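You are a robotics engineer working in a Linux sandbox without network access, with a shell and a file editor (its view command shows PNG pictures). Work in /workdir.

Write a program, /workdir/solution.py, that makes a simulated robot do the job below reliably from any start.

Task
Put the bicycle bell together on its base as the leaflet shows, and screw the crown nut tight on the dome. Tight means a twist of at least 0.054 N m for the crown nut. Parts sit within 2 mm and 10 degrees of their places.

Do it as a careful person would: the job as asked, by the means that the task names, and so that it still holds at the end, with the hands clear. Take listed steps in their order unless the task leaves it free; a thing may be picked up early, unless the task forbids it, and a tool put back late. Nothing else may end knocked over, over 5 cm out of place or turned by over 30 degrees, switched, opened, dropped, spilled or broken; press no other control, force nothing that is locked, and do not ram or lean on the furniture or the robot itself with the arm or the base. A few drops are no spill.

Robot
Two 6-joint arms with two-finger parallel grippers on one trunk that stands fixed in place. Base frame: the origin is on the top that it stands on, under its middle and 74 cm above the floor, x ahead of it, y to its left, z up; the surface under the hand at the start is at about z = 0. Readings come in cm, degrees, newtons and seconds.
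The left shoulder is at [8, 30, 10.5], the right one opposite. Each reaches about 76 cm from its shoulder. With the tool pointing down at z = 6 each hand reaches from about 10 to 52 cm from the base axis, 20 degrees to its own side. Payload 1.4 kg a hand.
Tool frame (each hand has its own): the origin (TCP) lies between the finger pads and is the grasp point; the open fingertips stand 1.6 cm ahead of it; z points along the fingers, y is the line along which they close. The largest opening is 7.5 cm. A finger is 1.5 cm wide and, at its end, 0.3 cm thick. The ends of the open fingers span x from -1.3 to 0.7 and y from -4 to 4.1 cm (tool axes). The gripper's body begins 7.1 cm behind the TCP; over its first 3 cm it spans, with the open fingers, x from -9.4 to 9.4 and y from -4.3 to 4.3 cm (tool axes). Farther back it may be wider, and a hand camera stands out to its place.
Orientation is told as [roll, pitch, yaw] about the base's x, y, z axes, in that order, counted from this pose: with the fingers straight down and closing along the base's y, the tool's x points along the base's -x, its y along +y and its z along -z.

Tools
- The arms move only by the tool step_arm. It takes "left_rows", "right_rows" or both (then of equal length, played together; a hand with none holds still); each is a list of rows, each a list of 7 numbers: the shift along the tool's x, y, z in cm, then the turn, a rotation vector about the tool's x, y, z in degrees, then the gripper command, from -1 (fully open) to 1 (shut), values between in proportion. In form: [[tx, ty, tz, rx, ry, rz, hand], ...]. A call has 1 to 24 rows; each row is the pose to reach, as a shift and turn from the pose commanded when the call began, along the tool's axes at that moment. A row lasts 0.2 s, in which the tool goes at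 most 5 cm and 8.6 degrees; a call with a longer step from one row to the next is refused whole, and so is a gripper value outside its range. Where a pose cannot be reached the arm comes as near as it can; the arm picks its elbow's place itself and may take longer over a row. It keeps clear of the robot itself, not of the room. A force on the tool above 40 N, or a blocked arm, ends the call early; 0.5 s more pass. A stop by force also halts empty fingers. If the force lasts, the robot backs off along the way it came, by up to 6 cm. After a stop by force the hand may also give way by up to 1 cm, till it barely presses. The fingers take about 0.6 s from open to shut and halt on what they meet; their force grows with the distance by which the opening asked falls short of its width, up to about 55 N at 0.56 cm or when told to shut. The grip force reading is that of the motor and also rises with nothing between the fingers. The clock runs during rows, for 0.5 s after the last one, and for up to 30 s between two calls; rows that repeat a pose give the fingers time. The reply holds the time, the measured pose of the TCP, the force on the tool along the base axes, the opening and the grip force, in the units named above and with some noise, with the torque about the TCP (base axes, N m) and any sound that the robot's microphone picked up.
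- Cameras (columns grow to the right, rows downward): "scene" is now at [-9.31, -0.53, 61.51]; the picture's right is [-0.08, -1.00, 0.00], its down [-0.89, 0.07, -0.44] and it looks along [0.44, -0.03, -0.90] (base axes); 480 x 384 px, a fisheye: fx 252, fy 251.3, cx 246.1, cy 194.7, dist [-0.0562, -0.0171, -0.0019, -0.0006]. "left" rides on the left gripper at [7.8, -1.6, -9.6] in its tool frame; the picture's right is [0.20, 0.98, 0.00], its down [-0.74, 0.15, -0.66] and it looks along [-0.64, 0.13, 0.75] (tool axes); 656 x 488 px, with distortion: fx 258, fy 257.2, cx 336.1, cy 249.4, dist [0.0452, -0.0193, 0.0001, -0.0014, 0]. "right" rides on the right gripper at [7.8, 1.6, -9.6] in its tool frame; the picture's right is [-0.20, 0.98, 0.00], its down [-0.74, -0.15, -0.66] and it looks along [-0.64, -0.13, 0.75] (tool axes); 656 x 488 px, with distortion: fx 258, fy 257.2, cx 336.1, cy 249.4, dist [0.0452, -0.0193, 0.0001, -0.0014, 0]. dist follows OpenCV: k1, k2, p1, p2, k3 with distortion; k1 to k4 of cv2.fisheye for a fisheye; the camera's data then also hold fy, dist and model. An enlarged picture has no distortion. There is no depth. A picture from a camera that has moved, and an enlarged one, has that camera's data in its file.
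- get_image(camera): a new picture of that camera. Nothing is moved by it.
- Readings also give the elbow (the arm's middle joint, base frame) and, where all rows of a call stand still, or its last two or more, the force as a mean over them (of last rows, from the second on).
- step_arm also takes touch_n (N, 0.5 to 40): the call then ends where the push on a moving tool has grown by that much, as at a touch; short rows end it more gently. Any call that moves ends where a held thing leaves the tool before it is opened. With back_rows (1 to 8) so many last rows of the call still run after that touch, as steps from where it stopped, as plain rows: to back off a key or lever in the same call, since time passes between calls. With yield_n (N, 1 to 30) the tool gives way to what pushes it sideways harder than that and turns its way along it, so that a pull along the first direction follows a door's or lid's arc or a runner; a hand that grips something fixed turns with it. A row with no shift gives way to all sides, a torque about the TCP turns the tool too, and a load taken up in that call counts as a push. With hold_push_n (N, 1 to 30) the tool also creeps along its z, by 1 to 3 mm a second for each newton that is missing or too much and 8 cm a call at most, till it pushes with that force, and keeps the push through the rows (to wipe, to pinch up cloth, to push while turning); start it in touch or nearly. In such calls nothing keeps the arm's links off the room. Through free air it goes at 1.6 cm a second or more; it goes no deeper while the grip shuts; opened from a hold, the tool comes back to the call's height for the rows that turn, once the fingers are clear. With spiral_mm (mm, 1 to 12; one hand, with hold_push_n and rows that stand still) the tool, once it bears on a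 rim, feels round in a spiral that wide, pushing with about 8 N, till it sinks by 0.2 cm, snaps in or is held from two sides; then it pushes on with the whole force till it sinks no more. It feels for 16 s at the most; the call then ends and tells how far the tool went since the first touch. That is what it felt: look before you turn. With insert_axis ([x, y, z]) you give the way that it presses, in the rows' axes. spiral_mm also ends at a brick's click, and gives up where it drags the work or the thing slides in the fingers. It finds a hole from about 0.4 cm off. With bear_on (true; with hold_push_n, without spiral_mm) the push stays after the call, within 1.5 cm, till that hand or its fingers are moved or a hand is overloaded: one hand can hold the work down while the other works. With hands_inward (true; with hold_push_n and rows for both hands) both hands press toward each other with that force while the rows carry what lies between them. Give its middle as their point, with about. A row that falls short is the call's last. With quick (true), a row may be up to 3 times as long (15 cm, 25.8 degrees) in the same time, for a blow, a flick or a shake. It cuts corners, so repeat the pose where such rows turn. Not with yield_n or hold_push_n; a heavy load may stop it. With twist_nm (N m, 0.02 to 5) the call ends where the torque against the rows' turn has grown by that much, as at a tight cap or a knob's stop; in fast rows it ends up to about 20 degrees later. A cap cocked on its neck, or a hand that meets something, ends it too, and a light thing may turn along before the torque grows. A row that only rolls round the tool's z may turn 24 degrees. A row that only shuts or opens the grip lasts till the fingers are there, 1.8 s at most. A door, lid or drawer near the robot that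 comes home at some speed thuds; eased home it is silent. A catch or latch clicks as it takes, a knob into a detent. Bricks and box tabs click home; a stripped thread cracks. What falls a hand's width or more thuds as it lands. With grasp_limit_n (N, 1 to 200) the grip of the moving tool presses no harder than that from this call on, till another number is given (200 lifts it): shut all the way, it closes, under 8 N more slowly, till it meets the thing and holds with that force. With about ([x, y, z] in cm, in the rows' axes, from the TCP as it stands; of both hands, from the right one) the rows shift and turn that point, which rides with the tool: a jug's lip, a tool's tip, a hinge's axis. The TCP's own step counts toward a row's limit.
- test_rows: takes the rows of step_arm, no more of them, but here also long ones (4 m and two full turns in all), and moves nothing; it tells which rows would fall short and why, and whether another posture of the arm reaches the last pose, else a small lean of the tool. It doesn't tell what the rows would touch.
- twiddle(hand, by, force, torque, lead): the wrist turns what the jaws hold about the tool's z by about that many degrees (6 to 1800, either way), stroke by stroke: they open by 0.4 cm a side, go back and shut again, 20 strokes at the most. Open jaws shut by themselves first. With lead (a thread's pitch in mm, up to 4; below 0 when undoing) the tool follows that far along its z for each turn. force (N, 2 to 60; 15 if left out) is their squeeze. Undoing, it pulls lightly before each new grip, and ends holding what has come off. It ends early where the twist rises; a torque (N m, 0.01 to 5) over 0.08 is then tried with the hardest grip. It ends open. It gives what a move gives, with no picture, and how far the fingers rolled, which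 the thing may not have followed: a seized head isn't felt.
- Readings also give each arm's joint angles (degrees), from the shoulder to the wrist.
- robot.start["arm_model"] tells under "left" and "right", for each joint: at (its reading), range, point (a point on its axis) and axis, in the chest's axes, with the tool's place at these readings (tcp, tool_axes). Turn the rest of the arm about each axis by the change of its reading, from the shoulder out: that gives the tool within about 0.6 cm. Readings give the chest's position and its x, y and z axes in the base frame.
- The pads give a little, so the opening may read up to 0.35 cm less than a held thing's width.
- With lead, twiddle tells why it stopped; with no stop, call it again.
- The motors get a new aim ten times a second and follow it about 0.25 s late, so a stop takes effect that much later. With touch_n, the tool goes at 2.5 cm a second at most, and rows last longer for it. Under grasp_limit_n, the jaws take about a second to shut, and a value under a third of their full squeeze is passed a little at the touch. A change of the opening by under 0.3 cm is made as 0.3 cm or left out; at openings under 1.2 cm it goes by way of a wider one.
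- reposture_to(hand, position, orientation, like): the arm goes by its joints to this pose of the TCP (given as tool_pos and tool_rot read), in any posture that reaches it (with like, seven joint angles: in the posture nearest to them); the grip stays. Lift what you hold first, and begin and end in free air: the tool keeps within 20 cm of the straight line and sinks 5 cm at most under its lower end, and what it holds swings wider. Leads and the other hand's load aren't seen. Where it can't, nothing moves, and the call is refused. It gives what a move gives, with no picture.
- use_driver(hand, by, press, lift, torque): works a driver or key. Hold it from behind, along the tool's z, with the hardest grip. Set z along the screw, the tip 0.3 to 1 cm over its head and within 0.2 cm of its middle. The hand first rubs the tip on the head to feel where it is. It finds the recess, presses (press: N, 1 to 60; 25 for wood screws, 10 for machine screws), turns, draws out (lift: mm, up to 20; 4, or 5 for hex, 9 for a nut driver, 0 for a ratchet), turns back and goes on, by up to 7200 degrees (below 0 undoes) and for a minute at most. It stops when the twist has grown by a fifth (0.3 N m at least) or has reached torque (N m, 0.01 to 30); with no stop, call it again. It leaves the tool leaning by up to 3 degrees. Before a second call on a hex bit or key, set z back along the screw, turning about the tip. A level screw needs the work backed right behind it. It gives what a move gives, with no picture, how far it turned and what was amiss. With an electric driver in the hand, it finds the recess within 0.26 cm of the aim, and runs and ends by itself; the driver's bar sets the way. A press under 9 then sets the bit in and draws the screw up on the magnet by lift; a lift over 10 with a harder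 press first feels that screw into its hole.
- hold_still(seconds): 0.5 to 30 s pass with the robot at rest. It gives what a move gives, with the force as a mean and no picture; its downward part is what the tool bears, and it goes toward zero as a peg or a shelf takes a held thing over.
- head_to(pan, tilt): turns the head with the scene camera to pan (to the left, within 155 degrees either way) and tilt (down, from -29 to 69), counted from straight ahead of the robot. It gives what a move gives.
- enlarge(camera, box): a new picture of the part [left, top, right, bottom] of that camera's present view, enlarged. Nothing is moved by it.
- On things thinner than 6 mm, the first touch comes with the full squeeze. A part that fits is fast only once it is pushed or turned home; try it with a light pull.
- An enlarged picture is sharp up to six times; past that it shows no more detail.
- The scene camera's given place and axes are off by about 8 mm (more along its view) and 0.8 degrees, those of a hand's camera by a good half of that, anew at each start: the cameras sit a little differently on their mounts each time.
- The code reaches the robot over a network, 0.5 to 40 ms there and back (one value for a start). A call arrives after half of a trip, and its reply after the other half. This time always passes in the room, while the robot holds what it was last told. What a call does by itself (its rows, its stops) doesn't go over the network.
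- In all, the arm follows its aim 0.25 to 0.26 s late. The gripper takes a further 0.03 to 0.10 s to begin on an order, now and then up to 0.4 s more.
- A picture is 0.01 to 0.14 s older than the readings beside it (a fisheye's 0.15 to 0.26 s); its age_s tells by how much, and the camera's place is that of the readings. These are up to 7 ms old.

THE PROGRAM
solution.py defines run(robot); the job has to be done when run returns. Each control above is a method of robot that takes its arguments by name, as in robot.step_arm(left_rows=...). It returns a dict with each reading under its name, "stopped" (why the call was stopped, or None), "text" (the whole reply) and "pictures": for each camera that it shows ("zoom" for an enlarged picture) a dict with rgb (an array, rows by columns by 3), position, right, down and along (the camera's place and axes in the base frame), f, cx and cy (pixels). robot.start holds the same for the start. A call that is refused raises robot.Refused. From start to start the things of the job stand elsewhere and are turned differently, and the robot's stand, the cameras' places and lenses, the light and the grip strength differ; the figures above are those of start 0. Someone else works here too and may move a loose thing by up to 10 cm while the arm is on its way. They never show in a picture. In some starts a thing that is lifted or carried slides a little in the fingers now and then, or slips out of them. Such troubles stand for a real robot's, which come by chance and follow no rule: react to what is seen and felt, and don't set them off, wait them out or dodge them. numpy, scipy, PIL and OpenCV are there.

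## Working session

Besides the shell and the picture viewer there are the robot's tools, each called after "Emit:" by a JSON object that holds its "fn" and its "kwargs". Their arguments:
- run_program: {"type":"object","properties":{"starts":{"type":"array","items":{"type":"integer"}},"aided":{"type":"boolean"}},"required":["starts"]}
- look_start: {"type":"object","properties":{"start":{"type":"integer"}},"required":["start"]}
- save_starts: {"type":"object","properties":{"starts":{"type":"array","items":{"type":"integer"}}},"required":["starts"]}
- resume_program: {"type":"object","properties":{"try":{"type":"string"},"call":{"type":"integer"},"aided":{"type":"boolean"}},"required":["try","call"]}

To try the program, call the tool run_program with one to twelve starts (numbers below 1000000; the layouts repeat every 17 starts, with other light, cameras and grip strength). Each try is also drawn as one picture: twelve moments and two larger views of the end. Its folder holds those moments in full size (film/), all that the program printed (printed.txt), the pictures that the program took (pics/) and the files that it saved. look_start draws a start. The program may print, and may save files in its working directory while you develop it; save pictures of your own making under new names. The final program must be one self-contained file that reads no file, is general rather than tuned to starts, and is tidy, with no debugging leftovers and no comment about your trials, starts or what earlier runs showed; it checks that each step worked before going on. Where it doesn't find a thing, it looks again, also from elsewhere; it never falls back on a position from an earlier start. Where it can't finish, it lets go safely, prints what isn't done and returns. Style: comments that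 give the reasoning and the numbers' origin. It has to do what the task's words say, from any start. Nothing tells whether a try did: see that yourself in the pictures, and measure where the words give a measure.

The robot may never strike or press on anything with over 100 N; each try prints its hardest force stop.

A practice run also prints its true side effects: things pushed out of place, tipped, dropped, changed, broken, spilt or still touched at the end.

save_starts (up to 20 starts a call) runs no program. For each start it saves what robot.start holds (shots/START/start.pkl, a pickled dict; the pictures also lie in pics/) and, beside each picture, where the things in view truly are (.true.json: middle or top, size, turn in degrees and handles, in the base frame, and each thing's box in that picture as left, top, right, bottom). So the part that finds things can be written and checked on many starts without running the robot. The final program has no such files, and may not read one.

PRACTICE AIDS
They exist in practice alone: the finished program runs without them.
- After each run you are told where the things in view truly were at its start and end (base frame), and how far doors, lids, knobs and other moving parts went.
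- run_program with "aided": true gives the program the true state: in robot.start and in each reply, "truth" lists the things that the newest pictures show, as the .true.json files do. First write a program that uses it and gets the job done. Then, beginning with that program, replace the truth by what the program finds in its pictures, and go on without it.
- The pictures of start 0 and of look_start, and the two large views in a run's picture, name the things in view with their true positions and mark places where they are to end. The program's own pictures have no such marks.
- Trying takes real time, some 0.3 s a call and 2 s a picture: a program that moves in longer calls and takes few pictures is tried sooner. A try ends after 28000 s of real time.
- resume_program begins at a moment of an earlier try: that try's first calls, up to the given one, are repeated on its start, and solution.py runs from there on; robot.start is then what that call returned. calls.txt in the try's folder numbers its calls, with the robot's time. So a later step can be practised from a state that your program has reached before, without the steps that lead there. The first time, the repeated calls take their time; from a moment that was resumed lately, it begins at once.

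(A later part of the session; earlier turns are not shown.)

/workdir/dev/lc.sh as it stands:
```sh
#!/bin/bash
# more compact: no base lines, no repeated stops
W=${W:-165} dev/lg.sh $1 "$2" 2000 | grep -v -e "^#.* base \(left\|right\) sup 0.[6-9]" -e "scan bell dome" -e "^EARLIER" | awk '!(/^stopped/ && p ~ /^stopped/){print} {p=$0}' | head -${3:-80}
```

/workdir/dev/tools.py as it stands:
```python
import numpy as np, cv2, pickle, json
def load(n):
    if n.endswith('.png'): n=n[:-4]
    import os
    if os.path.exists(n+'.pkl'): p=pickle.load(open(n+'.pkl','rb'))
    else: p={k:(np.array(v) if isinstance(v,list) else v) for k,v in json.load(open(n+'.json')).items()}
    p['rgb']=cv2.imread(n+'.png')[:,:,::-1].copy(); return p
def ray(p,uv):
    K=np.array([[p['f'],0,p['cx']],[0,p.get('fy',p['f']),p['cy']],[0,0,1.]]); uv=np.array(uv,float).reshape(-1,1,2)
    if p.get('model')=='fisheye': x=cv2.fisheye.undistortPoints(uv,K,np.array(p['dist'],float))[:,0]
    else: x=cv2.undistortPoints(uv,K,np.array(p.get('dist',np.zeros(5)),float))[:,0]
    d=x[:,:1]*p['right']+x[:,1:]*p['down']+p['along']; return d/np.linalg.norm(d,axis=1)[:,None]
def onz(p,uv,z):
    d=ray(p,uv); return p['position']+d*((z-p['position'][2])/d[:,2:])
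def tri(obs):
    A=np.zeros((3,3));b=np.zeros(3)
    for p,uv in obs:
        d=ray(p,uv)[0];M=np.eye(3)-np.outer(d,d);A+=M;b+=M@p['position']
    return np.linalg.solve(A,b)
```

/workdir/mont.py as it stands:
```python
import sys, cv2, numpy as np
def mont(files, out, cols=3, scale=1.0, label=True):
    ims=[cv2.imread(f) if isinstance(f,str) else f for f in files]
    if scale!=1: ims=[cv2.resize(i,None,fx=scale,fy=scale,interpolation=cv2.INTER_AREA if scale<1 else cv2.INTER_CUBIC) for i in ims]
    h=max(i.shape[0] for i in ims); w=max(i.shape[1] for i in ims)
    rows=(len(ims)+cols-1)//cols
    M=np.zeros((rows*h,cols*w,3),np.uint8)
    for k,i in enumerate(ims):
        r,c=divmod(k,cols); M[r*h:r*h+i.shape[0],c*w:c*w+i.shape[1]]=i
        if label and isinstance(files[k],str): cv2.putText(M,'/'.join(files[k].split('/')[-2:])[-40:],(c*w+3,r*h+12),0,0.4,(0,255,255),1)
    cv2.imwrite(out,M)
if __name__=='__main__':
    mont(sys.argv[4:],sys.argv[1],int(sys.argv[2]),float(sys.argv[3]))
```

View /workdir/runs/030_start220/film.png

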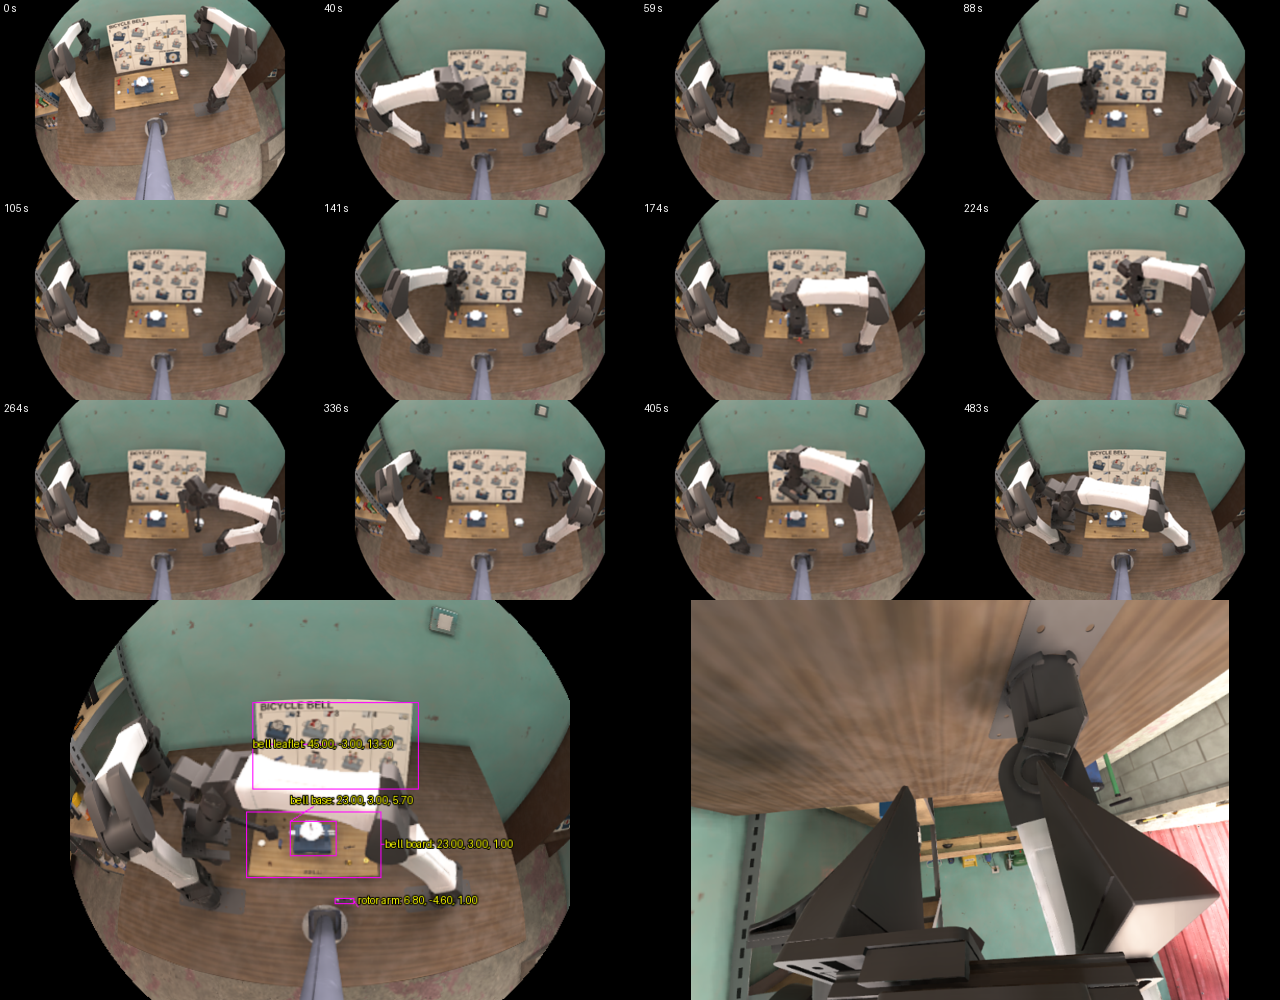

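```bash
cd /workdir; dev/lc.sh 030_start220 "lay down thumb lever .37" 60; tail -5 runs/030_start220/printed.txt; cat dev/lg.sh
```

```text
lay down thumb lever [37.82 25.06 5.54] 80.07
#80 t325 orient left sup 0.86 n 291 [-0.05 -0.1 0.12 0.03 -0.03 -0.3]
#81 t325 inspect thumb lever 0.05 t94 sup 0.52 n 273 [-2.16 -2.48 2.53 -128.56 8.21 -119.18]
#82 t345 orient right sup 0.87 n 278 [0.09 -0.03 -0.03 0.05 -0.23 -0.2]
#83 t345 inspect thumb lever 0.06 t88 sup 0.59 n 221 [-0.02 -1.01 1.46 45.71 83.06 64.02]
#84 t368 orient left sup 0.84 n 267 [0.08 -0.03 -0.07 0.25 0.1 -0.01]
#85 t368 inspect thumb lever 0.03 t90 sup 0.49 n 201 [0.13 -0.24 0.11 29.49 -102.09 -94.51]
#86 t384 orient left sup 0.86 n 298 [0.06 0.04 -0.06 -0.05 -0.05 0.13]
#87 t384 inspect thumb lever 0.09 t89 sup 0.64 n 251 [-3.16 -0.07 2.49 95.91 46.55 97.81]
#88 t406 orient right sup 0.82 n 269 [0.04 -0.11 -0.05 -0. -0.11 -0.13]
#89 t406 inspect thumb lever 0.09 t119 sup 0.63 n 265 [3.92 0.73 2.34 -84.01 -93.36 49.59]
#90 t420 orient right sup 0.82 n 267 [0.13 0.07 -0.05 0.25 0.07 -0.15]
#91 t420 inspect thumb lever 0.02 t168 sup 0.64 n 54 [3.98 -1.64 1.25 172. -3.05 -15.02]
#92 t436 orient right sup 0.89 n 290 [-0.01 -0.05 -0.05 0.04 -0.08 0.03]
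#93 t436 inspect thumb lever 0.01 t13 sup 0.57 n 34 [-4.47 -1.28 0.45 -11.52 12.05 -131.71]
#94 t449 orient right sup 0.78 n 101 [0.13 -0.04 0.01 -0.03 0.26 0.13]
#95 t462 orient left sup 0.82 n 140 [0. -0.03 -0.12 0.15 0.28 -0.07]
#96 t466 orient left sup 0.97 n 302 [0.13 0.16 -0.06 -0.12 0.18 -0.16]
#97 t471 orient right sup 0.95 n 181 [-0.1 0.08 0.01 -0.39 0.03 0.13]
#98 t475 orient right sup 0.93 n 121 [-0. 0.03 0.09 0.09 0.28 -0.02]
#99 t478 orient right sup 0.79 n 231 [-0.13 0.02 -0.06 -0.1 0.11 0.1]
oracle right hand would fall short: row 16, 17, 18 (row 16: the arm would meet the other arm; short by 1.6 cm and 4.0 degrees; no clear posture reaches the last pose
oracle right hand would fall short: row 18, 19, 20, 21, 22 (row 18: the arm would meet the other arm; short by 1.5 cm and 4.0 degrees; no clear posture reaches the l
oracle right hand would fall short: row 18, 19, 20, 21, 22 (row 18: the arm would meet the other arm; short by 1.5 cm and 4.0 degrees; no clear posture reaches the l
oracle right hand would fall short: row 18, 19, 20, 21, 22 (row 18: the arm would meet the other arm; short by 1.5 cm and 4.0 degrees; no clear posture reaches the l
oracle right hand would fall short: row 18, 19, 20, 21, 22 (row 18: the arm would meet the other arm; short by 1.5 cm and 4.0 degrees; no clear posture reaches the l
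#100 t483 orient right sup 0.00 n 0 [0. 0. 0. 0. 0. 0.]
TROUBLE thumb lever the thumb lever isn't to be found
 truth [('thumb lever', ([39.2, 26.7, 0.5], 170.0, [2.7, 4.6, 1.0], 169)), ('lever spring', ([21.1, -6.6, 1.2], 99.0, [3.2, 0.7, 0.6], 175))] pics 177
TROUBLE thumb lever the right hand has no free way
 truth [('thumb lever', ([39.2, 26.7, 0.5], 170.0, [2.7, 4.6, 1.0], 169)), ('lever spring', ([21.1, -6.6, 1.2], 99.0, [3.2, 0.7, 0.6], 175))] pics 177
TROUBLE thumb lever the right hand has no free way
 truth [('thumb lever', ([39.2, 26.7, 0.5], 170.0, [2.7, 4.6, 1.0], 169)), ('lever spring', ([21.1, -6.6, 1.2], 99.0, [3.2, 0.7, 0.6], 175))] pics 177
RESULT thumb lever FAILED pics 177
#!/bin/bash
# compact log: lg.sh run [from-pattern] [lines]
grep -v -e "^still" -e "^best seat 0.03" runs/$1/log.txt | awk '!(/ base (left|right) / && $7>0.62) && !(/check base/ && $7>0.6)' | sed -E 's/([0-9]\.[0-9]{2})[0-9]{4,}/\1/g; s/ +/ /g; s/\[ /[/g; s/ \]/]/g; s/ c[0-9]+ / /' | cut -c1-${W:-190} | sed -n "/${2:-.}/,\$p" | head -${3:-80}
```

```bash
cd /workdir; cat dev/x3.py; ls runs/030_start220/n08[01]* ; ls runs/030_start220/pics | sort -n | tail -200 | grep png | tr '\n' ' '; cat dev/k2.py | head -40
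```

```text
import pickle,time
np.set_printoptions(precision=2,suppress=True,linewidth=200)
LOGF=open('log.txt','w'); NN=[0]; SIGHTS=open('sights.pkl','wb'); TRAIL=[]
def log(*a): print(*a,file=LOGF,flush=True)
def bgr(pic,gamma=.7): return np.clip((pic.rgb/255)**gamma*255,0,255).astype(np.uint8)[:,:,::-1].copy()
def rpy_of(T): return Rotation.from_matrix(T[:3,:3]@FINGERS_DOWN).as_euler('xyz',degrees=True).round(0)
_read=Arm.read
def _read2(self,reply):
    _read(self,reply); TRAIL.append((self.side,self.angles.copy(),reply.get('time_s',0)))
    if 'sound' in reply['text']: log('SOUND',[l for l in reply['text'].split('\n') if 'sound' in l])
Arm.read=_read2
def note(*w):
    if len(w)>2 and isinstance(w[2],Fit):
        f=w[2]; NN[0]+=1; log(f'#{NN[0]} t{TRAIL[-1][2]:.0f} c{time.process_time():.0f}',w[0],w[1],f'sup {f.support:.2f} n {f.count}',offset(w[3],f.T))
        if len(w)>7:
            a=w[7]; pickle.dump((a.side,a.angles,a.tool,f.T,w[3],f.covariance,f.support,TRAIL[:]),SIGHTS); SIGHTS.flush(); del TRAIL[:-1]
        if len(w)>4 and (w[0]!='base' or f.support<.6) and not (w[0]=='watch' and f.support>.7 and NN[0]%4):
            for k,pic in enumerate(w[4]):
                im=bgr(pic); P=visible_edges(pic,w[5],f.T,w[6],250)[2]
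                for u in np.round(pic.pixels(apply(f.T,P))).astype(int): im[u[1],u[0]]=(0,255,0)
                cv2.imwrite(f'n{NN[0]:03d}_{k}.jpg',im,[1,90])
            pickle.dump(([(p.camera,p.f,p.centre,p.cast) for p in w[4]],w[1],f.T,w[3]),open(f'n{NN[0]:03d}.pkl','wb'))
    elif w[0]=='PLAN':
        h=w[2]; log('PLAN',w[1],h.arm.side,f'm{h.merit:.2f} sl{w[3]} pl{h.play:.2f} as{h.aside:.2f}',h.start[:3,3],f't{tilt_of(h.start):.0f}',rpy_of(h.start@inv(h.held)),'TURN' if h.goal is None else rpy_of(h.goal@inv(h.held)),apply(inv(h.held),(0.06,0,TIP)))
    elif w[0]=='stopped': log('stopped',[l for l in w[1].split('\n') if not l.startswith(('left_','right_','chest','head'))])
    elif w[0]=='oracle':
        if 'fall short' in w[1]: log('oracle',w[1].replace('\n','; ')[:400])
    elif w[0]=='lag':
        if norm(w[1][:3])>.4 or norm(w[1][3:])>1.5: log(*w)
    elif w[0]=='ribs': pass
    else: log(*w)
def truth(robot,name): return ([t for t in robot.start['truth'] if t['name']==name]+[None])[0]
runs/030_start220/n081.pkl
runs/030_start220/n081_0.jpg
168_zoom.png 173_zoom.png 174_zoom.png 180_zoom.png 181_zoom.png 183_zoom.png 184_zoom.png 188_zoom.png 189_zoom.png 209_zoom.png 210_zoom.png 211_zoom.png 212_zoom.png 213_zoom.png 214_zoom.png 215_zoom.png 216_zoom.png 217_zoom.png 218_zoom.png 221_zoom.png 222_zoom.png 228_zoom.png 229_zoom.png 231_zoom.png 232_zoom.png 239_zoom.png 240_zoom.png 265_zoom.png 266_zoom.png 267_zoom.png 268_zoom.png 269_zoom.png 270_zoom.png 271_zoom.png 272_zoom.png 273_zoom.png 274_zoom.png 278_zoom.png 279_zoom.png 288_zoom.png 289_zoom.png 291_zoom.png 292_zoom.png 299_zoom.png 300_zoom.png 306_zoom.png 307_zoom.png 322_zoom.png 323_zoom.png 324_zoom.png 325_zoom.png 326_zoom.png 327_zoom.png 328_zoom.png 329_zoom.png 330_zoom.png 331_zoom.png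 334_zoom.png 335_zoom.png 339_zoom.png 340_zoom.png 341_zoom.png 342_zoom.png 343_zoom.png 344_zoom.png 345_zoom.png 346_zoom.png 347_zoom.png 348_zoom.png 349_zoom.png 350_zoom.png 351_zoom.png 352_zoom.png 353_zoom.png 356_zoom.png 357_zoom.png 364_zoom.png 365_zoom.png 369_zoom.png 370_zoom.png 377_zoom.png 378_zoom.png 381_zoom.png 382_zoom.png 386_zoom.png 387_zoom.png 390_zoom.png 391_zoom.png 398_zoom.png 399_zoom.png 402_zoom.png 403_zoom.png 408_zoom.png 409_zoom.png 412_zoom.png 413_zoom.png 416_zoom.png 417_zoom.png 426_zoom.png 427_zoom.png exec(open('/workdir/dev/env.py').read())
PARTS=kit()
def case(run,n):
    run='/workdir/runs/'+run; cams,name,T,T0=pickle.load(open(f'{run}/n{n:03d}.pkl','rb'))
    key=f'/tmp/case_{os.path.basename(run)}_{n}.pkl'
    if not os.path.exists(key):
        pic=noted(run,n)[0][0]; pic.cast=cams[0][3]; pickle.dump(pic.__dict__,open(key,'wb'))
    pic=Picture.__new__(Picture); pic.__dict__=pickle.load(open(key,'rb')); pic.rim=None
    bell=pickle.load(open(run+'/sights.pkl','rb'))[4]; room=Room(); room.bell=room.board=bell
    part=next(p for p in PARTS if name.startswith(p.name)); point=T0[:3,3]
    screens=BASE.at(bell) if room.floor(point) else BASE.at(bell)+SLAB.at(bell)
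    return pic,part,point,screens,room,T,name
def draw(pic,part,T,screens,name,text):
    im=np.clip((pic.rgb/255)**.7*255,0,255).astype(np.uint8)[:,:,::-1].copy(); P=visible_edges(pic,part.solid,T,screens,250)[2]
    for u in np.round(pic.pixels(apply(T,P))).astype(int): cv2.circle(im,tuple(map(int,u)),1,(0,255,0),-1)
    cv2.putText(im,text,(5,470),0,.8,(255,255,0),2); cv2.imwrite(name,im)
CASES=[('029_start192',n) for n in (36,38,40,55,65)]+[('029_start198',n) for n in (65,97,99,105,107,63,69)]
if __name__=='__main__':
    fs=[]
    for run,n in CASES:
        pic,part,point,screens,room,T,name=case(run,n); t=time.time(); fits=tumbled(pic,part,point,1.5,screens)
        print(run,n,name,'|',' '.join(f'{f.score:.2f}/{f.support:.2f}/t{tilt_of(f.T):.0f}' for f in fits),round(time.time()-t,1),len(part.sides))
        if fits: fs.append(f'/tmp/t{len(fs)}.png'); draw(pic,part,fits[0].T,screens,fs[-1],f'{n} {fits[0].score:.2f} t{tilt_of(fits[0].T):.0f}')
    os.system('python3 /workdir/mont.py /tmp/m.png 4 0.55 '+' '.join(fs))
```

```bash
cd /workdir; cat src/35_find.py
```

```text
# ----------------------------------------------------------------------------------------------
# Finding a part in a picture: colour says where to look, edges say what lies there and how.
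# ----------------------------------------------------------------------------------------------

FOUND = 0.45  # in close-ups, a part that is there scores 0.65 and more, and other things below 0.3


def colour_cast(picture, board):
    """What light and camera add to the colours, judged by the board's."""
    grid = np.array(list(product(np.linspace(-1, 1, 21), repeat=2))) * BOARD_HALF
    pixels = picture.pixels(apply(board, at_height(grid, BOARD_TOP)))
    tones = np.log(picture.read(pixels) + 8.0)
    casts = tones[:, ::2] - tones[:, 1:2] - WOOD
    casts = casts[picture.inside(pixels) & (norm(casts, axis=1) < 0.17)]
    return np.median(casts, 0) if len(casts) > 20 else np.zeros(2)


def tinted(picture, colour, girth):
    """The picture shrunk until `girth` cm make 8 pixels, as 1 where it has that colour; and how far it was shrunk."""
    middle = picture.ground(np.array([picture.width, picture.height]) / 2, 1.0)
    shrink = max(1.0, girth * picture.f[0] / apply(inv(picture.camera), middle)[2] / 8)
    tones = np.log(cv2.resize(picture.rgb, None, fx=1 / shrink, fy=1 / shrink, interpolation=cv2.INTER_AREA) + 8.0)
    # A median follows the step between table and board, and passes over what is as small as the thing sought.
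    light = tones.mean(2) - cv2.medianBlur(np.uint8(40 * tones.mean(2)), 19) / 40
    tints = np.dstack([tones[..., ::2] - tones[..., 1:2] - picture.cast, light])
    return ((tints > colour[0]) & (tints < colour[1])).all(2).astype(np.float32), shrink


def silhouette(picture, solid):
    corners = apply(inv(picture.camera), solid.triangles)
    facing = (np.cross(corners[:, 1], corners[:, 2]) * corners[:, 0]).sum(1) < 0
    corners = picture.project(corners[facing & (corners[..., 2].min(1) > 1)])
    corners = corners[(corners.max(1) > 0).all(1) & (corners.min(1) < (picture.width, picture.height)).all(1)]
    mask = np.zeros(picture.rgb.shape[:2], np.float32)
    for triangle in corners.astype(np.int32):
        cv2.fillConvexPoly(mask, triangle, 1)
    return cv2.dilate(mask, np.ones((7, 7), np.uint8))


def patches(picture, colour, girth, screens=None):
    """Where patches of that colour and about that many cm across stand out: (clearness, pixel), the clearest first."""
    mask, shrink = tinted(picture, colour, girth)
    if screens is not None:
        mask *= 1 - cv2.resize(silhouette(picture, screens), mask.shape[::-1], interpolation=cv2.INTER_AREA)
    near, far = (cv2.GaussianBlur(mask, (0, 0), blur, borderType=cv2.BORDER_REPLICATE) for blur in (2.5, 6.0))
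    score = near - 1.3 * far
    rows, columns = np.nonzero((score >= maximum_filter(score, 9)) & (score > 0.04))
    # A patch that goes on further than any part does is likely a line, such as the shadow of an edge.
    around = np.zeros((29, 29), np.uint8)
    score -= 0.4 * cv2.dilate(near, cv2.circle(around, (14, 14), 14, 1))
    return sorted(zip(score[rows, columns], (np.c_[columns, rows] + 0.5) * shrink), key=lambda patch: -patch[0])


def judge(picture, part, fit, screens):
    """Scores a fit by the edges that it explains, less those it doesn't, and by the part's colour.

    A part that is there scores 0.6 to 1.5. Parts mostly lie upright, which settles close calls.
    """
    dots = apply(fit.T, part.dots[::3])
    pixels = picture.pixels(dots)
    pixels = pixels[picture.inside(pixels) & in_sight(picture.camera, dots, screens)]
    mask, shrink = tinted(picture, part.colour, part.girth)
    colour = picture.read((pixels + 0.5) / shrink - 0.5, mask).mean() if len(pixels) else 0.0
    # Asked for that many points, visible_edges gives one every 2 pixels.
    length = 2 * len(visible_edges(picture, part.solid, fit.T, screens, 10000)[0])
    length *= apply(inv(picture.camera), dots[0])[2] / picture.f[0] / part.size
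    # Edges shorter than twice the part's size, as of a part that is mostly hidden, are borne out by chance too often.
    evidence = np.sqrt(length) * min(1.0, length / 2)
    fit.score = (fit.support - (0.35 if tilt_of(fit.T) < 30 else 0.4)) * evidence * min(1.0, 0.1 + 2.5 * colour)
    return fit


def identify(picture, part, point, radius, screens):
    """How the part may lie, if it rests within `radius` of a point on the floor. The likeliest fit comes first."""
    fits = []
    for rest in part.rests:
        fits += search([picture], part.solid, shifted(part.lying(rest), point), flat(radius), (0.6, 0.6, 0.6, 5, 5, 10),
                       screens, tries=2 if fits else 4, rough=True)
    return sorted((judge(picture, part, fit, screens) for fit in fits), key=lambda fit: -fit.score)


def tumbled(picture, part, point, radius, screens):
    """The same for a part that may be turned any way at all, as after a fall: its patch of colour says which to try."""
    mask, shrink = tinted(picture, part.colour, 0.7 * part.girth)
    eye, height, spots = picture.camera[:3, 3], point[2] + part.size / 4, np.argwhere(mask)[:, ::-1]
    spots = picture.ground((spots + 0.5) * shrink, height)
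    middles = (picture.ground(pixel, height) for _, pixel in patches(picture, part.colour, part.girth, screens))
    middle = next((middle for middle in middles if norm((middle - point)[:2]) < radius + part.size / 2), None)
    if middle is None:
        return []
    for _ in range(3):
        middle = np.r_[spots[norm(spots - middle, axis=1) < 0.7 * part.size], [middle]].mean(0)
    spins = pose(middle, turn_between(UP, eye - middle)) @ np.array([level(0, 0, 0, yaw) for yaw in range(0, 360, 10)])
    poses, overlaps = [], []
    for side in part.sides:
        T = pose(turn=turn_between(side, UP))
        shadow = thinned(apply(T, part.dots) * (1, 1, 0), part.girth / 10)
        poses += list(spins @ shifted(T, -np.r_[shadow.mean(0)[:2], apply(T, part.middle)[2]]))
        pixels = picture.pixels((shadow - shadow.mean(0)) @ spins[:, :3, :3].swapaxes(1, 2) + middle)
        overlaps += list((picture.read((pixels + 0.5) / shrink - 0.5, mask) - 0.35).sum(1))
    ranked, fits, doubt = np.array(poses)[np.argsort(overlaps)[::-1]], [], (0.6, 0.6, 0.6, 10, 10, 10)
    # Shadows add to a dark part's patch, so poses that overlap it less well have their chance, too.
    for guesses in (ranked[:12], ranked[12:50], ranked[50:200]):
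        for fit in search([picture], part.solid, guesses, flat(0.25 * part.size), doubt, screens, rough=True):
            depths = [shifted(fit.T, unit(eye - middle) * nearer) for nearer in (0, 0.8, -0.8, 1.6, -1.6)]
            fits.append(search([picture], part.solid, depths, flat(0.5), doubt, screens, tries=2)[0])
    return sorted((judge(picture, part, fit, screens) for fit in fits), key=lambda fit: -fit.score)


def lean_of(part, T):
    """The turn, in the room's axes, that would lay the part on the nearest of its resting faces."""
    ups = np.concatenate([part.spins[:, :3, :3] @ rest for rest in part.rests]) @ T[:3, :3].T
    return turn_between(ups[ups[:, 2].argmax()], UP)


def ribs_show(picture, T):
    """From 0.2 to 1, how plainly the spring's turns show. A shadow along an edge has its shape and colour, but no ribs."""
    facing = bearing(apply(inv(T), picture.camera[:3, 3])[1:] - (0, COIL_RADIUS))
    lines = [[(x * COIL_PITCH, *across) for x in np.arange(-4, 4, 1 / 6)]
             for across in circle(COIL_RADIUS, (0, COIL_RADIUS), 3, (facing - 30, facing + 30))]
    power = np.abs(np.fft.rfft(picture.read(picture.pixels(apply(T, lines))).mean(-1))) ** 2
    note("ribs", power[:, 7:10].sum() / (power[:, 3:].sum() + 1e-6))
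    # Eight turns were sampled. Mere grain has up to 1/4 of its power near their frequency; ribs have over 1/2.
    return np.clip(4 * power[:, 7:10].sum() / (power[:, 3:].sum() + 1e-6) - 1, 0.2, 1)


def holes_show(picture, part, T, screens):
    """From 0.4 to 1.6, how well the holes are where pose T has them. Little else tells gear and nut from upside down."""
    fit = refine([picture], part.solid.markings(), T, (0.01,) * 6, screens, reaches=(3,))
    return 0.4 + 1.2 * fit.support if fit.count else 1.0


def polish(picture, part, fit, screens, room):
    """Finds out, in a close-up, whether the part lies flat or leans on something, such as the board's edge."""
    middle, eye = apply(fit.T, part.middle), picture.camera[:3, 3]
    flat_down = swung(fit.T, middle, lean_of(part, fit.T))
    depths = [shifted(flat_down, unit(eye - middle) * nearer) for nearer in (0, 0.7, -0.7)]
    best = search([picture], part.solid, depths, flat(0.5), (0.6, 0.6, 0.6, 0.1, 0.1, 8), screens, tries=3)[0]
    leanings = room.leanings(part, room.grounded(part, flat_down, eye))
    if best.support < 0.7 or len(leanings) > 1:
        turns = np.concatenate([circle(8 * k, n=6 * k) for k in (1, 2, 3, 4)])
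        guesses = [swung(T, apply(T, part.middle), (*turn, yaw))
                   for T, turn, yaw in product(depths[:2], turns, (0,) if part.round else (-7, 0, 7))]

        def merit(fit):
            # Three more degrees of freedom gain about 0.03 by chance. A lean that nothing known explains counts less.
            odd = norm(leanings + lean_of(part, fit.T), axis=1).min()
            return fit.merit - min(0.03 + 0.004 * odd, 0.1) * (fit is not best)
        leaning = search([picture], part.solid, guesses, flat(0.7), (0.6, 0.6, 0.6, 10, 10, 10), screens, tries=15)
        best = max([best, fit, *leaning], key=merit)
    judge(picture, part, best, screens)
    best.score *= ribs_show(picture, best.T) if part.colour is BLACK else holes_show(picture, part, best.T, screens)
    return best


def mark_rim(picture, board):
    """Notes where the board's rim runs in the picture. It would bear out any straight edge, so those along it don't count."""
    picture.rim, rim = None, np.zeros_like(picture.rgb)
    T = refine([picture], RIM, board, (0.2, 0.2, 0.05, 0.1, 0.1, 0.3), reaches=(20, 8)).T
    _, _, points, across = visible_edges(picture, RIM, T, count=10000)
    for pixel, normal in zip(picture.pixels(apply(T, points)).round().astype(int), across):
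        cv2.circle(rim, pixel.tolist(), 5, normal.tolist(), -1)
    picture.rim = rim


def scrutinise(picture, part, point, radius, screens, room):
    """The likeliest fit of the part in a close-up, within `radius` of a point on the floor."""
    mark_rim(picture, room.board)
    fits = identify(picture, part, point, radius, screens)
    fits = [polish(picture, part, fit, screens, room) for fit in fits[:4] if fit.score > fits[0].score - 0.5]
    if max(fit.score for fit in fits) < 0.7:
        fits += [polish(picture, part, fit, screens, room) for fit in tumbled(picture, part, point, radius, screens)[:2]
                 if fit.score > 0.2]
    best = max(fits, key=lambda fit: fit.score)
    if part.round and not part.two_faced and best.score > 0.2:
        # Upside down it has nearly the same outline.
        over = polish(picture, part, Fit(turned(best.T, part.middle, (180, 0, 0))), screens, room)
        other, best = sorted((best, over), key=lambda fit: fit.score)
        if tilt_of(best.T) > 45 and other.score > 0.8 * best.score:
            best.score = min(best.score, FOUND + 0.05)  # which asks for a look from another side
    return best
```

```bash
cd /workdir; R=runs/030_start220; python3 mont.py /tmp/m.png 4 0.5 $R/n081_0.jpg $R/pics/334_zoom.png $R/pics/339_zoom.png $R/pics/340_zoom.png $R/pics/347_zoom.png $R/pics/348_zoom.png $R/pics/352_zoom.png $R/pics/353_zoom.png $R/pics/402_zoom.png $R/pics/403_zoom.png $R/pics/416_zoom.png $R/pics/426_zoom.png; tail -32 $R/calls.txt | tr '\n' ';'; cat dev/env.py
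```

```text
359 457.1 s step_arm;360 457.1 s test_rows;361 462.4 s step_arm;362 462.4 s enlarge;363 462.4 s enlarge;364 462.6 s test_rows;365 466.5 s step_arm;366 466.5 s enlarge;367 466.6 s enlarge;368 466.8 s test_rows;369 468.3 s step_arm;370 468.4 s test_rows;371 471.1 s step_arm;372 471.1 s enlarge;373 471.2 s enlarge;374 471.4 s test_rows;375 475.1 s step_arm;376 475.1 s enlarge;377 475.2 s enlarge;378 475.4 s test_rows;379 477.7 s step_arm;380 477.7 s enlarge;381 477.8 s enlarge;382 479.3 s test_rows;383 479.4 s test_rows;384 479.4 s test_rows;385 479.5 s test_rows;386 479.7 s test_rows;387 479.8 s test_rows;388 482.9 s step_arm;389 482.9 s enlarge;390 482.9 s enlarge;import sys,glob,pickle,json,time,os; sys.path.insert(0,'/workdir')
from mont import mont
for f in sorted(glob.glob('/workdir/src/*.py')): exec(compile(open(f).read(),f,'exec'))
exec(open('/workdir/dev/tools.py').read()); exec(open('/workdir/dev/calib2.py').read())
np.set_printoptions(precision=3,suppress=True,linewidth=170)
def P_(n,camera=None):
    p=load(n)
    if 'dist' in p and p.get('model')!='fisheye':
        K=np.array([[p['f'],0,p['cx']],[0,p['fy'],p['cy']],[0,0,1.]]); p['rgb']=cv2.undistort(p['rgb'],K,np.array(p['dist'],float))
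    return Picture(p,camera_pose(p) if camera is None else camera)
class Fake:
    def __init__(s,st): s.start=pickle.load(open(f'/workdir/shots/{st}/start.pkl','rb'))
_small={}
def noted(run,n):
    """pictures of note n of a run, with the cameras as the program had them"""
    cams,name,T,T0=pickle.load(open(f'{run}/n{n:03d}.pkl','rb'))[:4]
    if run not in _small:
        fs=sorted(glob.glob(run+'/pics/*_zoom.png')); _small[run]=(fs,np.array([cv2.resize((cv2.imread(f)/255.)**.7,(40,30),interpolation=cv2.INTER_AREA).ravel() if cv2.imread(f) is not None else 0 for f in fs]))
    fs,S=_small[run]; out=[]
    for k,c in enumerate(cams):
        im=cv2.resize(cv2.imread(f'{run}/n{n:03d}_{k}.jpg')/255.,(40,30),interpolation=cv2.INTER_AREA).ravel()
        out.append(P_(fs[np.abs(S-im).sum(1).argmin()],c[0]))
    return out,T,T0
SURVEY=sorted(glob.glob('/workdir/runs/019_start*'))
def survey(d):
    out,TR=pickle.load(open(d+'/survey.pkl','rb')); pics=[]
    for n,(kind,data,cam) in enumerate(out):
        data=dict(data,rgb=cv2.imread(f'{d}/s{n:02d}.png')[:,:,::-1]); p=Picture(data,cam); p.kind=kind; p.data=data; pics.append(p)
    st=int(d.split('start')[1])%17
    for c in('scene','left','right'):
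        for x in json.load(open(f'/workdir/shots/{st}/pics/000_{c}.true.json'))['things']: TR.setdefault(x['name'],x)
    b=TR['bell base']['centre']; return pics,TR,level(b[0],b[1],7.1)
def true_poses(TR,W):
    def tp(n,z):
        x=TR.get(n); return None if x is None else level(x['centre'][0],x['centre'][1],x['centre'][2]-z,x['yaw'])
    return [W@level(6.5,13.5,-5.4),tp('lever spring',.3),W@level(-1,13.5,-5.6),W@level(-1,8.5,-5.4),tp('rotor arm',.95),W@level(-6.2,-8.5,-5.4),W@level(-6.2,-13.5,-5.4),tp('bell dome',1.07),tp('crown nut',.5)]
```

View /tmp/m.png

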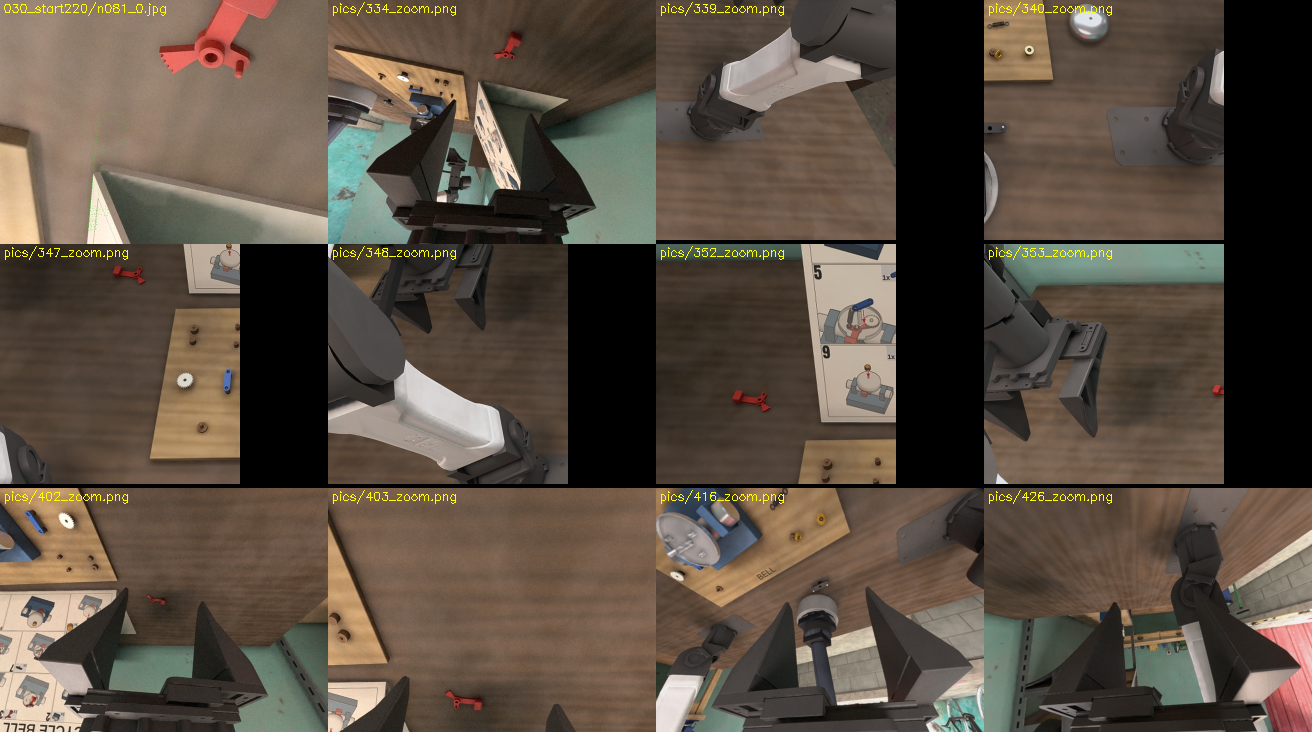

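```bash
cd /workdir; grep -n "LEAFLET\|^BOARD\|^PLINTH\|^TABLE_TOP\|^POST_TOP\|^DOME\|^NUT\|^RING\|^ROTOR\|^PIN_TOP\|^HOOK\|^THREAD\|^FINGER\|^TIP\|^BODY\|^ARM_R" src/20_shapes.py src/10_geom.py; W=150 dev/lc.sh 030_start205 "^#236" 48; grep -B6 "forearm on" runs/030_start205/log.txt | cut -c1-200 | head -9
```

```text
src/20_shapes.py:13:PIN_TOP, HOOK_TOP, SHOULDER, POST_TOP = 0.94, 0.75, 2.35, 3.3
src/20_shapes.py:14:DOME_SEAT, NUT_SEAT, THREAD_TOP = 0.5, 2.62, 3.11  # heights of undersides; the last is the nut's where it meets the thread
src/20_shapes.py:15:BOARD_TOP, TABLE_TOP = -6.2, -7.1
src/20_shapes.py:16:BOARD_HALF, PLINTH = np.array([10.0, 16.5]), np.array([3.8, 4.8, -3.6])  # the plinth's half sizes and its top
src/20_shapes.py:23:FINGER = np.array([(-6.7, -9.4, 0.4, 3.0), (-5.0, -9.4, 0.3, 3.0), (-4.1, -6.3, 0.25, 2.2), (-3.0, -4.65, 0.2, 1.53),
src/20_shapes.py:123:LEAFLET = block((0, -21, -0.1), (30, 21, 0)).at(pose((0, 0, 0.4), (0, -60, 0)))
src/20_shapes.py:128:BODY = np.array([[(-9.4, -4.4, -15.0), (1.0, 4.4, -6.0)], [(1.0, -3.8, -12.8), (10.5, 3.8, -8.9)]])
src/20_shapes.py:130:ARM_RADIUS = 5.0
src/10_geom.py:15:FINGERS_DOWN = np.diag([-1.0, 1.0, -1.0])  # the tool's axes at roll = pitch = yaw = 0
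#236 t1131 inspect lever spring 0.89 t0 sup 0.77 n 349 [0.03 -0.1 0.09 0.02 -0.02 5.88]
PLAN lever spring left m2.28 sl0.0 pl1.40 as0.00 [24.43 15.23 0.04] t0 [0. -0. 6.] [0. 0. 10.] [0.9 0. 0.18]
 truth [('lever spring', ([24.4, 15.2, 0.3], 6.0, [3.2, 0.7, 0.6], 399))] pics 399
#237 t1148 orient left sup 0.86 n 116 [0.1 0.2 0.21 0.08 1.15 -0.07]
#238 t1148 part lever spring sup 0.82 n 345 [-0.04 0. 0.08 0.01 0.02 0.38]
 slide [0.05 0.02 -0.11]
#239 t1150 orient left sup 0.96 n 98 [0.06 0.11 0.26 0.06 1.29 -0.33]
#240 t1150 part lever spring sup 0.79 n 338 [-0.06 -0.02 0.01 0. 0.01 0.07]
 slide [0.05 0.02 -0.1]
 miss [-0.06 -0. -1.] False 0.0
#241 t1157 orient left sup 0.95 n 105 [-0.1 -0.02 0.03 0.38 -0.16 -0.17]
#242 t1157 part lever spring sup 0.77 n 338 [0.03 0. 0.01 0.01 0. -0.2]
 slide [0.04 0.01 -0.07]
 miss [0.18 0.13 -0.77] True 0.0
TROUBLE lever spring the fingers don't get around the lever spring
 truth [('lever spring', ([24.4, 15.2, 0.3], 6.0, [3.2, 0.7, 0.6], 405))] pics 405
#244 t1167 orient left sup 0.83 n 219 [0.1 -0.05 -0. 0.01 -0.15 -0.17]
#245 t1167 inspect lever spring 0.75 t0 sup 0.73 n 347 [0.02 0.19 0.1 -0. 0.04 5.85]
PLAN lever spring right m1.79 sl0.0 pl1.40 as0.00 [24.54 15.23 0.03] t0 [6. 0. 6.] [6. 0. 10.] [0.9 0.01 0.18]
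 truth [('lever spring', ([24.4, 15.2, 0.3], 6.0, [3.2, 0.7, 0.6], 417))] pics 417
lag [0.18 0.39 -0.33 -1.05 0.04 0.2]
#246 t1195 orient right sup 0.91 n 173 [0.11 0.14 0.03 -0.09 0.27 -0.17]
#247 t1195 part lever spring sup 0.81 n 342 [-0.13 0.07 0.18 -0. 0.03 0.1]
 slide [0.09 0.01 -0.18]
#248 t1196 orient right sup 0.90 n 144 [-0.06 0.07 0.02 -0.03 0.23 0.04]
#249 t1196 part lever spring sup 0.77 n 337 [-0.04 0.01 0. -0.01 0.04 0.08]
 slide [0.1 -0. -0.18]
 miss [-0.12 0.01 -1.] False 0.15
#250 t1202 orient right sup 0.88 n 142 [0.01 0.03 -0. -0.17 0.25 -0.07]
#251 t1202 part lever spring sup 0.51 n 341 [-0.14 0.11 0.05 1.57 -3.76 1.39]
 slide [0.08 -0. -0.14]
 miss [-0.11 0.09 0.] False 0.15
#252 t1209 orient right sup 0.86 n 140 [0.03 0.13 0.03 -0.1 0.15 -0.04]
#253 t1209 part lever spring sup 0.53 n 335 [-0.01 0.01 0.02 -1.16 2.64 -0.68]
 slide [0.06 0. -0.1]
 miss [0.02 0.08 -0.11] False 0.15
 touch [-0.14 -0.06 0.08] [-0.12 0.04 0.42] [1.7 0.3 9.9]
grasped 0.1 0.58 [0.15 0.12 -0.16 0.27 -0.13 -0.89]
TROUBLE lever spring the fingers missed the lever spring
 truth [('lever spring', ([24.2, 14.9, 0.3], -13.0, [3.2, 0.7, 0.6], 425))] pics 425
#255 t1224 scan lever spring 1.15 sup 0.85 n 85 [-4.4 22.42 -7.08 0.83 1.82 146.53]
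#256 t1236 orient left sup 0.95 n 95 [-0.03 -0.11 -0.29 -0.58 -0. 0.22]
#257 t1236 inspect lever spring 0.70 t0 sup 0.68 n 345 [-0.02 -0.11 0.1 -0. -0.01 146.69]
PLAN lever spring left m2.27 sl0.0 pl1.40 as0.00 [23.68 15.33 0.01] t0 [0. 0. -33.] [0. 0. 10.] [0.9 0. 0.18]
 truth [('lever spring', ([23.6, 15.3, 0.3], -34.0, [3.2, 0.7, 0.6], 437))] pics 437
#258 t1253 orient left sup 0.78 n 261 [0.02 0.12 0.02 0.23 -0.01 0.3]
#259 t1253 part lever spring sup 0.79 n 347 [-0.08 0.01 0.12 0.01 0.02 -0.51]
 slide [0.05 -0.02 -0.11]
#133 t574 c199 orient right sup 0.85 n 297 [-0.02  0.05 -0.12 -0.2  -0.1  -0.01]
#134 t574 c211 inspect lever spring 0.31 t29 sup 0.59 n 191 [ 0.14  0.13  0.13 20.15 20.26  9.41]
#135 t598 c211 orient left sup 0.79 n 285 [-0.    0.03  0.02  0.12 -0.01  0.05]
#136 t598 c225 inspect lever spring -0.00 t0 sup 0.26 n 326 [ -0.79   3.73  -1.88  -0.     0.   118.31]
#137 t622 c225 orient right sup 0.81 n 257 [ 0.03 -0.   -0.06 -0.02  0.12 -0.06]
#138 t622 c241 inspect lever spring 0.13 t110 sup 0.98 n 119 [  -2.61    1.12    0.9   -21.49 -108.91   15.13]
stopped ['time_s: 645.5', "left joints allow a turn about the tool's z of: [10.0, -230.0]", 'the left forearm leant on something, up to 33 N', 'stops so far: 1', 'stopped in row 12 (left hand): the ar
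TROUBLE lever spring the left hand stopped short (stopped in row 12 (left hand): the arm was blocked (forearm on something outside); the commanded pose is now the measured one)
```

```bash
cd /workdir; sed -n 20,130p src/20_shapes.py
```

```text
# Sections of a finger: z in the tool's axes, x of its slanting back, and how far its inner and outer
# faces lie outside half the opening. Its front is straight, at x = FRONT.
FINGER = np.array([(-6.7, -9.4, 0.4, 3.0), (-5.0, -9.4, 0.3, 3.0), (-4.1, -6.3, 0.25, 2.2), (-3.0, -4.65, 0.2, 1.53),
                   (-1.1, -2.97, 0.074, 0.761), (1.45, -0.76, 0.0, 0.318), (1.6, -0.44, 0.0, 0.263)])
FRONT, TIP = 0.57, 1.6


def base_solid():
    arc = (-148.0, 158.0)  # the rim leaves a gap for the lever
    section = ((2.575, -0.2), (2.575, 0.35), (2.7, 0.35), (2.7, -0.2))
    solid = loft(np.stack([at_height(circle(r, n=42, span=arc), z) for r, z in section], 1))
    solid += prism(np.r_[circle(2.575, n=42, span=arc), circle(2.7, n=8, span=(arc[1], arc[0] + 360))], -0.2, 0)
    solid += lathe([(0.25, 0), (0.25, SHOULDER)], n=20) + pin((0, 0), 0.195, SHOULDER, POST_TOP, 0.095)
    solid += pin(LEVER_PIN, 0.18, 0, PIN_TOP, 0.07) + pin(GEAR_PIN, 0.18, 0, PIN_TOP, 0.07)
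    solid += lathe([(0.3, 0), (0.3, 0.255)], SPRING_PIN, 20) + pin(SPRING_PIN, 0.125, 0.255, HOOK_TOP, 0.055)
    solid += rounded_box((*-PLINTH[:2], BOARD_TOP), PLINTH, 0.2)
    for y in (-3.6, 3.6):
        solid += rounded_box((-1.4, y - 0.6, -4.0), (1.4, y + 0.6, -0.6), 0.2)
    bar = lathe([(0.99, -5.6), (1.11, -5.48), (1.11, 5.48), (0.99, 5.6)], n=32)
    return solid + bar.at(pose((0, 0, -2.0), (90, 0, 0)))


def lever_solid():
    t = 0.256
    solid = block((-2.3, -0.404, 0), (-0.1, 0.404, t)) + marking(circle(0.195), 0, -1)
    solid += rounded_box((-3.1, -0.7, 0), (-2.19, 0.7, 1.0), 0.2) + lathe([(0.556, 0), (0.556, t + 0.001)])
    solid += lathe([(0.195, t), (0.397, t), (0.397, 0.563), (0.195, 0.563)], hollow=True)
    solid += prism(capsule(0, norm(LEVER_HOOK), 0.303), 0, t).at(level(0, 0, 0, bearing(LEVER_HOOK)))
    solid += pin(LEVER_HOOK, 0.125, t, HOOK_TOP, 0.055)
    return solid + prism(np.r_[[(0, 0)], cog(5, 1.58, 1.7, 0.15, 0.06, -57.3, 7.6)[1:-1]], 0, t)


def spring_solid():
    solid = lathe([(COIL_RADIUS, -0.811), (COIL_RADIUS, 0.811)], n=16).at(pose((0, 0, COIL_RADIUS), (0, 90, 0)))
    for x in (-SPRING_EYE, SPRING_EYE):
        solid += lathe([(0.186, 0), (0.344, 0), (0.344, 0.087), (0.186, 0.087)], (x, 0), hollow=True)
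    return solid


def gear_solid():
    wheel = prism(cog(26, 0.843, 0.963, 0.13, 0.06), 0.28, 0.6) + marking(circle(0.195), 0.6)
    return wheel + lathe([(0.45, 0), (0.45, 0.28)]).mute() + marking(circle(0.195), 0, -1)


def link_solid():
    solid = prism(capsule(-LINK_EYE, LINK_EYE, 0.384), 0, 0.325)
    for x in (-LINK_EYE, LINK_EYE):
        solid += marking(circle(0.198, (x, 0)), 0.325) + marking(circle(0.198, (x, 0)), 0, -1)
    return solid


def rotor_solid():
    solid = prism(capsule(-RING_PIN, RING_PIN, 0.548), 0.995, ROTOR_DECK) + marking(circle(0.267), ROTOR_DECK)
    for x in (-RING_PIN, RING_PIN):
        solid += pin((x, 0), 0.165, ROTOR_DECK, 1.896, 0.074)
    return solid + lathe([(0.5, 0), (0.5, 0.995)]).mute() + marking(circle(0.267), 0, -1)


def ring_solid():
    profile = [(0.296, 0), (0.61, 0), (0.652, 0.042), (0.652, 0.315), (0.61, 0.357), (0.296, 0.357),
               (0.243, 0.304), (0.243, 0.053)]
    return lathe(profile, n=32, hollow=True)


def dome_solid():
    slope = np.radians(np.linspace(0, 86, 12))
    cap = zip(2.912 * np.cos(slope) ** 0.604, 0.88 + 1.257 * np.sin(slope) ** 1.03)
    return lathe([(2.912, 0), *cap], n=40) + marking(circle(0.221), 2.139)


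def nut_solid():
    return lathe([(0.654, 0), (0.694, 0.04), (0.694, 0.937), (0.632, 1.0)], n=32) + marking(circle(0.235), 0, -1)


def board_solid():
    """The board in the base's frame, with the pegs on which the kit's parts are laid out."""
    solid = block((*-BOARD_HALF, TABLE_TOP), (*BOARD_HALF, BOARD_TOP))
    for x, y, radius, top in PEGS:
        solid += lathe([(radius, BOARD_TOP), (radius, BOARD_TOP + top)], (x, y), 10).mute()
    return solid


def fingers(width, reach=-3.0):
    """Both fingers in the tool's axes. Only edges that come nearer the tips than `reach` are known closely."""
    solids = []
    for side in (1, -1):
        rings = [(np.array([(FRONT, width / 2 + inner, z), (FRONT, width / 2 + outer, z), (back, width / 2 + outer, z),
                            (back, width / 2 + inner, z)]) * (1, side, 1))[::side] for z, back, inner, outer in FINGER]
        finger = loft(rings, crease=100.0)
        known = finger.ends[:, :, 2].max(1) > reach
        solids.append(Solid(finger.triangles, finger.ends[known], finger.normals[known], finger.sharp[known]))
    return solids[0] + solids[1]


BASE, BOARD = base_solid(), board_solid()
# As a screen the board counts 0.1 cm smaller, so that it doesn't hide the edges of what touches it.
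SLAB = block((*(0.1 - BOARD_HALF), TABLE_TOP), (*(BOARD_HALF - 0.1), BOARD_TOP - 0.1))
# Its rim is made of short pieces, as an edge that ends behind a camera isn't looked for.
CORNERS = BOARD_HALF * [(1, 1), (-1, 1), (-1, -1), (1, -1)]
RIM = prism(np.concatenate([np.linspace(a, b, 16, endpoint=False) for a, b in zip(CORNERS, np.roll(CORNERS, -1, 0))]),
            TABLE_TOP, BOARD_TOP)
# The leaflet is an A3 sheet that leans back by 30 degrees; its frame has its origin below its lower edge.
LEAFLET = block((0, -21, -0.1), (30, 21, 0)).at(pose((0, 0, 0.4), (0, -60, 0)))
# The head's mast stands on the origin: a drum, a square block, a neck, and a pole that leans back.
MAST = lathe([(4.97, 0), (4.97, 4.5)], n=32) + (block((-3.3, -3.3, 4.5), (3.3, 3.3, 6.3)) + lathe([(3.2, 6.3), (3.2, 10.5)])
                                                + tube(10.5 * UP, np.array([-7.0, 0, 30]), 1.8)).mute()
# Boxes around the gripper's body and around the camera on its stalk, in the tool's axes, as the other hand sees them.
BODY = np.array([[(-9.4, -4.4, -15.0), (1.0, 4.4, -6.0)], [(1.0, -3.8, -12.8), (10.5, 3.8, -8.9)]])
PALM = block((-9.4, -4.4, -12.0), BODY[0, 1])  # as much of the body as its own camera sees
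ARM_RADIUS = 5.0
```

```bash
cd /workdir; R=runs/030_start205; python3 mont.py /tmp/m.png 4 0.5 $R/n238_0.jpg $R/n240_0.jpg $R/n242_0.jpg $R/n247_0.jpg $R/n249_0.jpg $R/n251_0.jpg $R/n253_0.jpg $R/n259_0.jpg $R/n121_0.jpg $R/n129_0.jpg $R/n335_0.jpg $R/n337_0.jpg;  W=150 dev/lc.sh 030_start205 "^#259" 12; grep -n "truth" $R/log.txt | tail -3 | cut -c1-200; ls $R/film
```

```text
#259 t1253 part lever spring sup 0.79 n 347 [-0.08 0.01 0.12 0.01 0.02 -0.51]
 slide [0.05 -0.02 -0.11]
#260 t1254 orient left sup 0.76 n 243 [-0.01 0.02 -0.01 0.12 -0.14 0.15]
#261 t1254 part lever spring sup 0.76 n 339 [0.01 -0.01 -0.02 0.02 0.01 -0.02]
 slide [0.04 -0.01 -0.07]
 miss [0.14 0.01 -1.06] False 0.0
#262 t1261 orient left sup 0.73 n 235 [0. 0.05 0.04 0.17 -0.06 -0.01]
#263 t1261 part lever spring sup 0.75 n 338 [0.01 0.01 0.02 0.02 0.01 -0.04]
 slide [0.04 -0.01 -0.07]
 miss [0.17 -0.05 -0.6] True 0.0
TROUBLE lever spring the fingers don't get around the lever spring
 truth [('lever spring', ([23.6, 15.3, 0.3], -34.0, [3.2, 0.7, 0.6], 443))] pics 443
755:   truth [('keeper link', ([27.0, 1.5, 1.9], 0.0, [2.9, 0.8, 0.3], 539))] pics 539
770:   truth [('keeper link', ([27.0, 1.5, 1.9], 0.0, [2.9, 0.8, 0.3], 545))] pics 545
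800:   truth [('keeper link', ([29.3, -4.9, 7.8], -56.0, [2.9, 0.8, 0.3], 590))] pics 590
00_0s.png
01_58s.png
02_110s.png
03_166s.png
04_258s.png
05_408s.png
06_574s.png
07_900s.png
08_1059s.png
09_1251s.png
10_1543s.png
11_1771s.png
```

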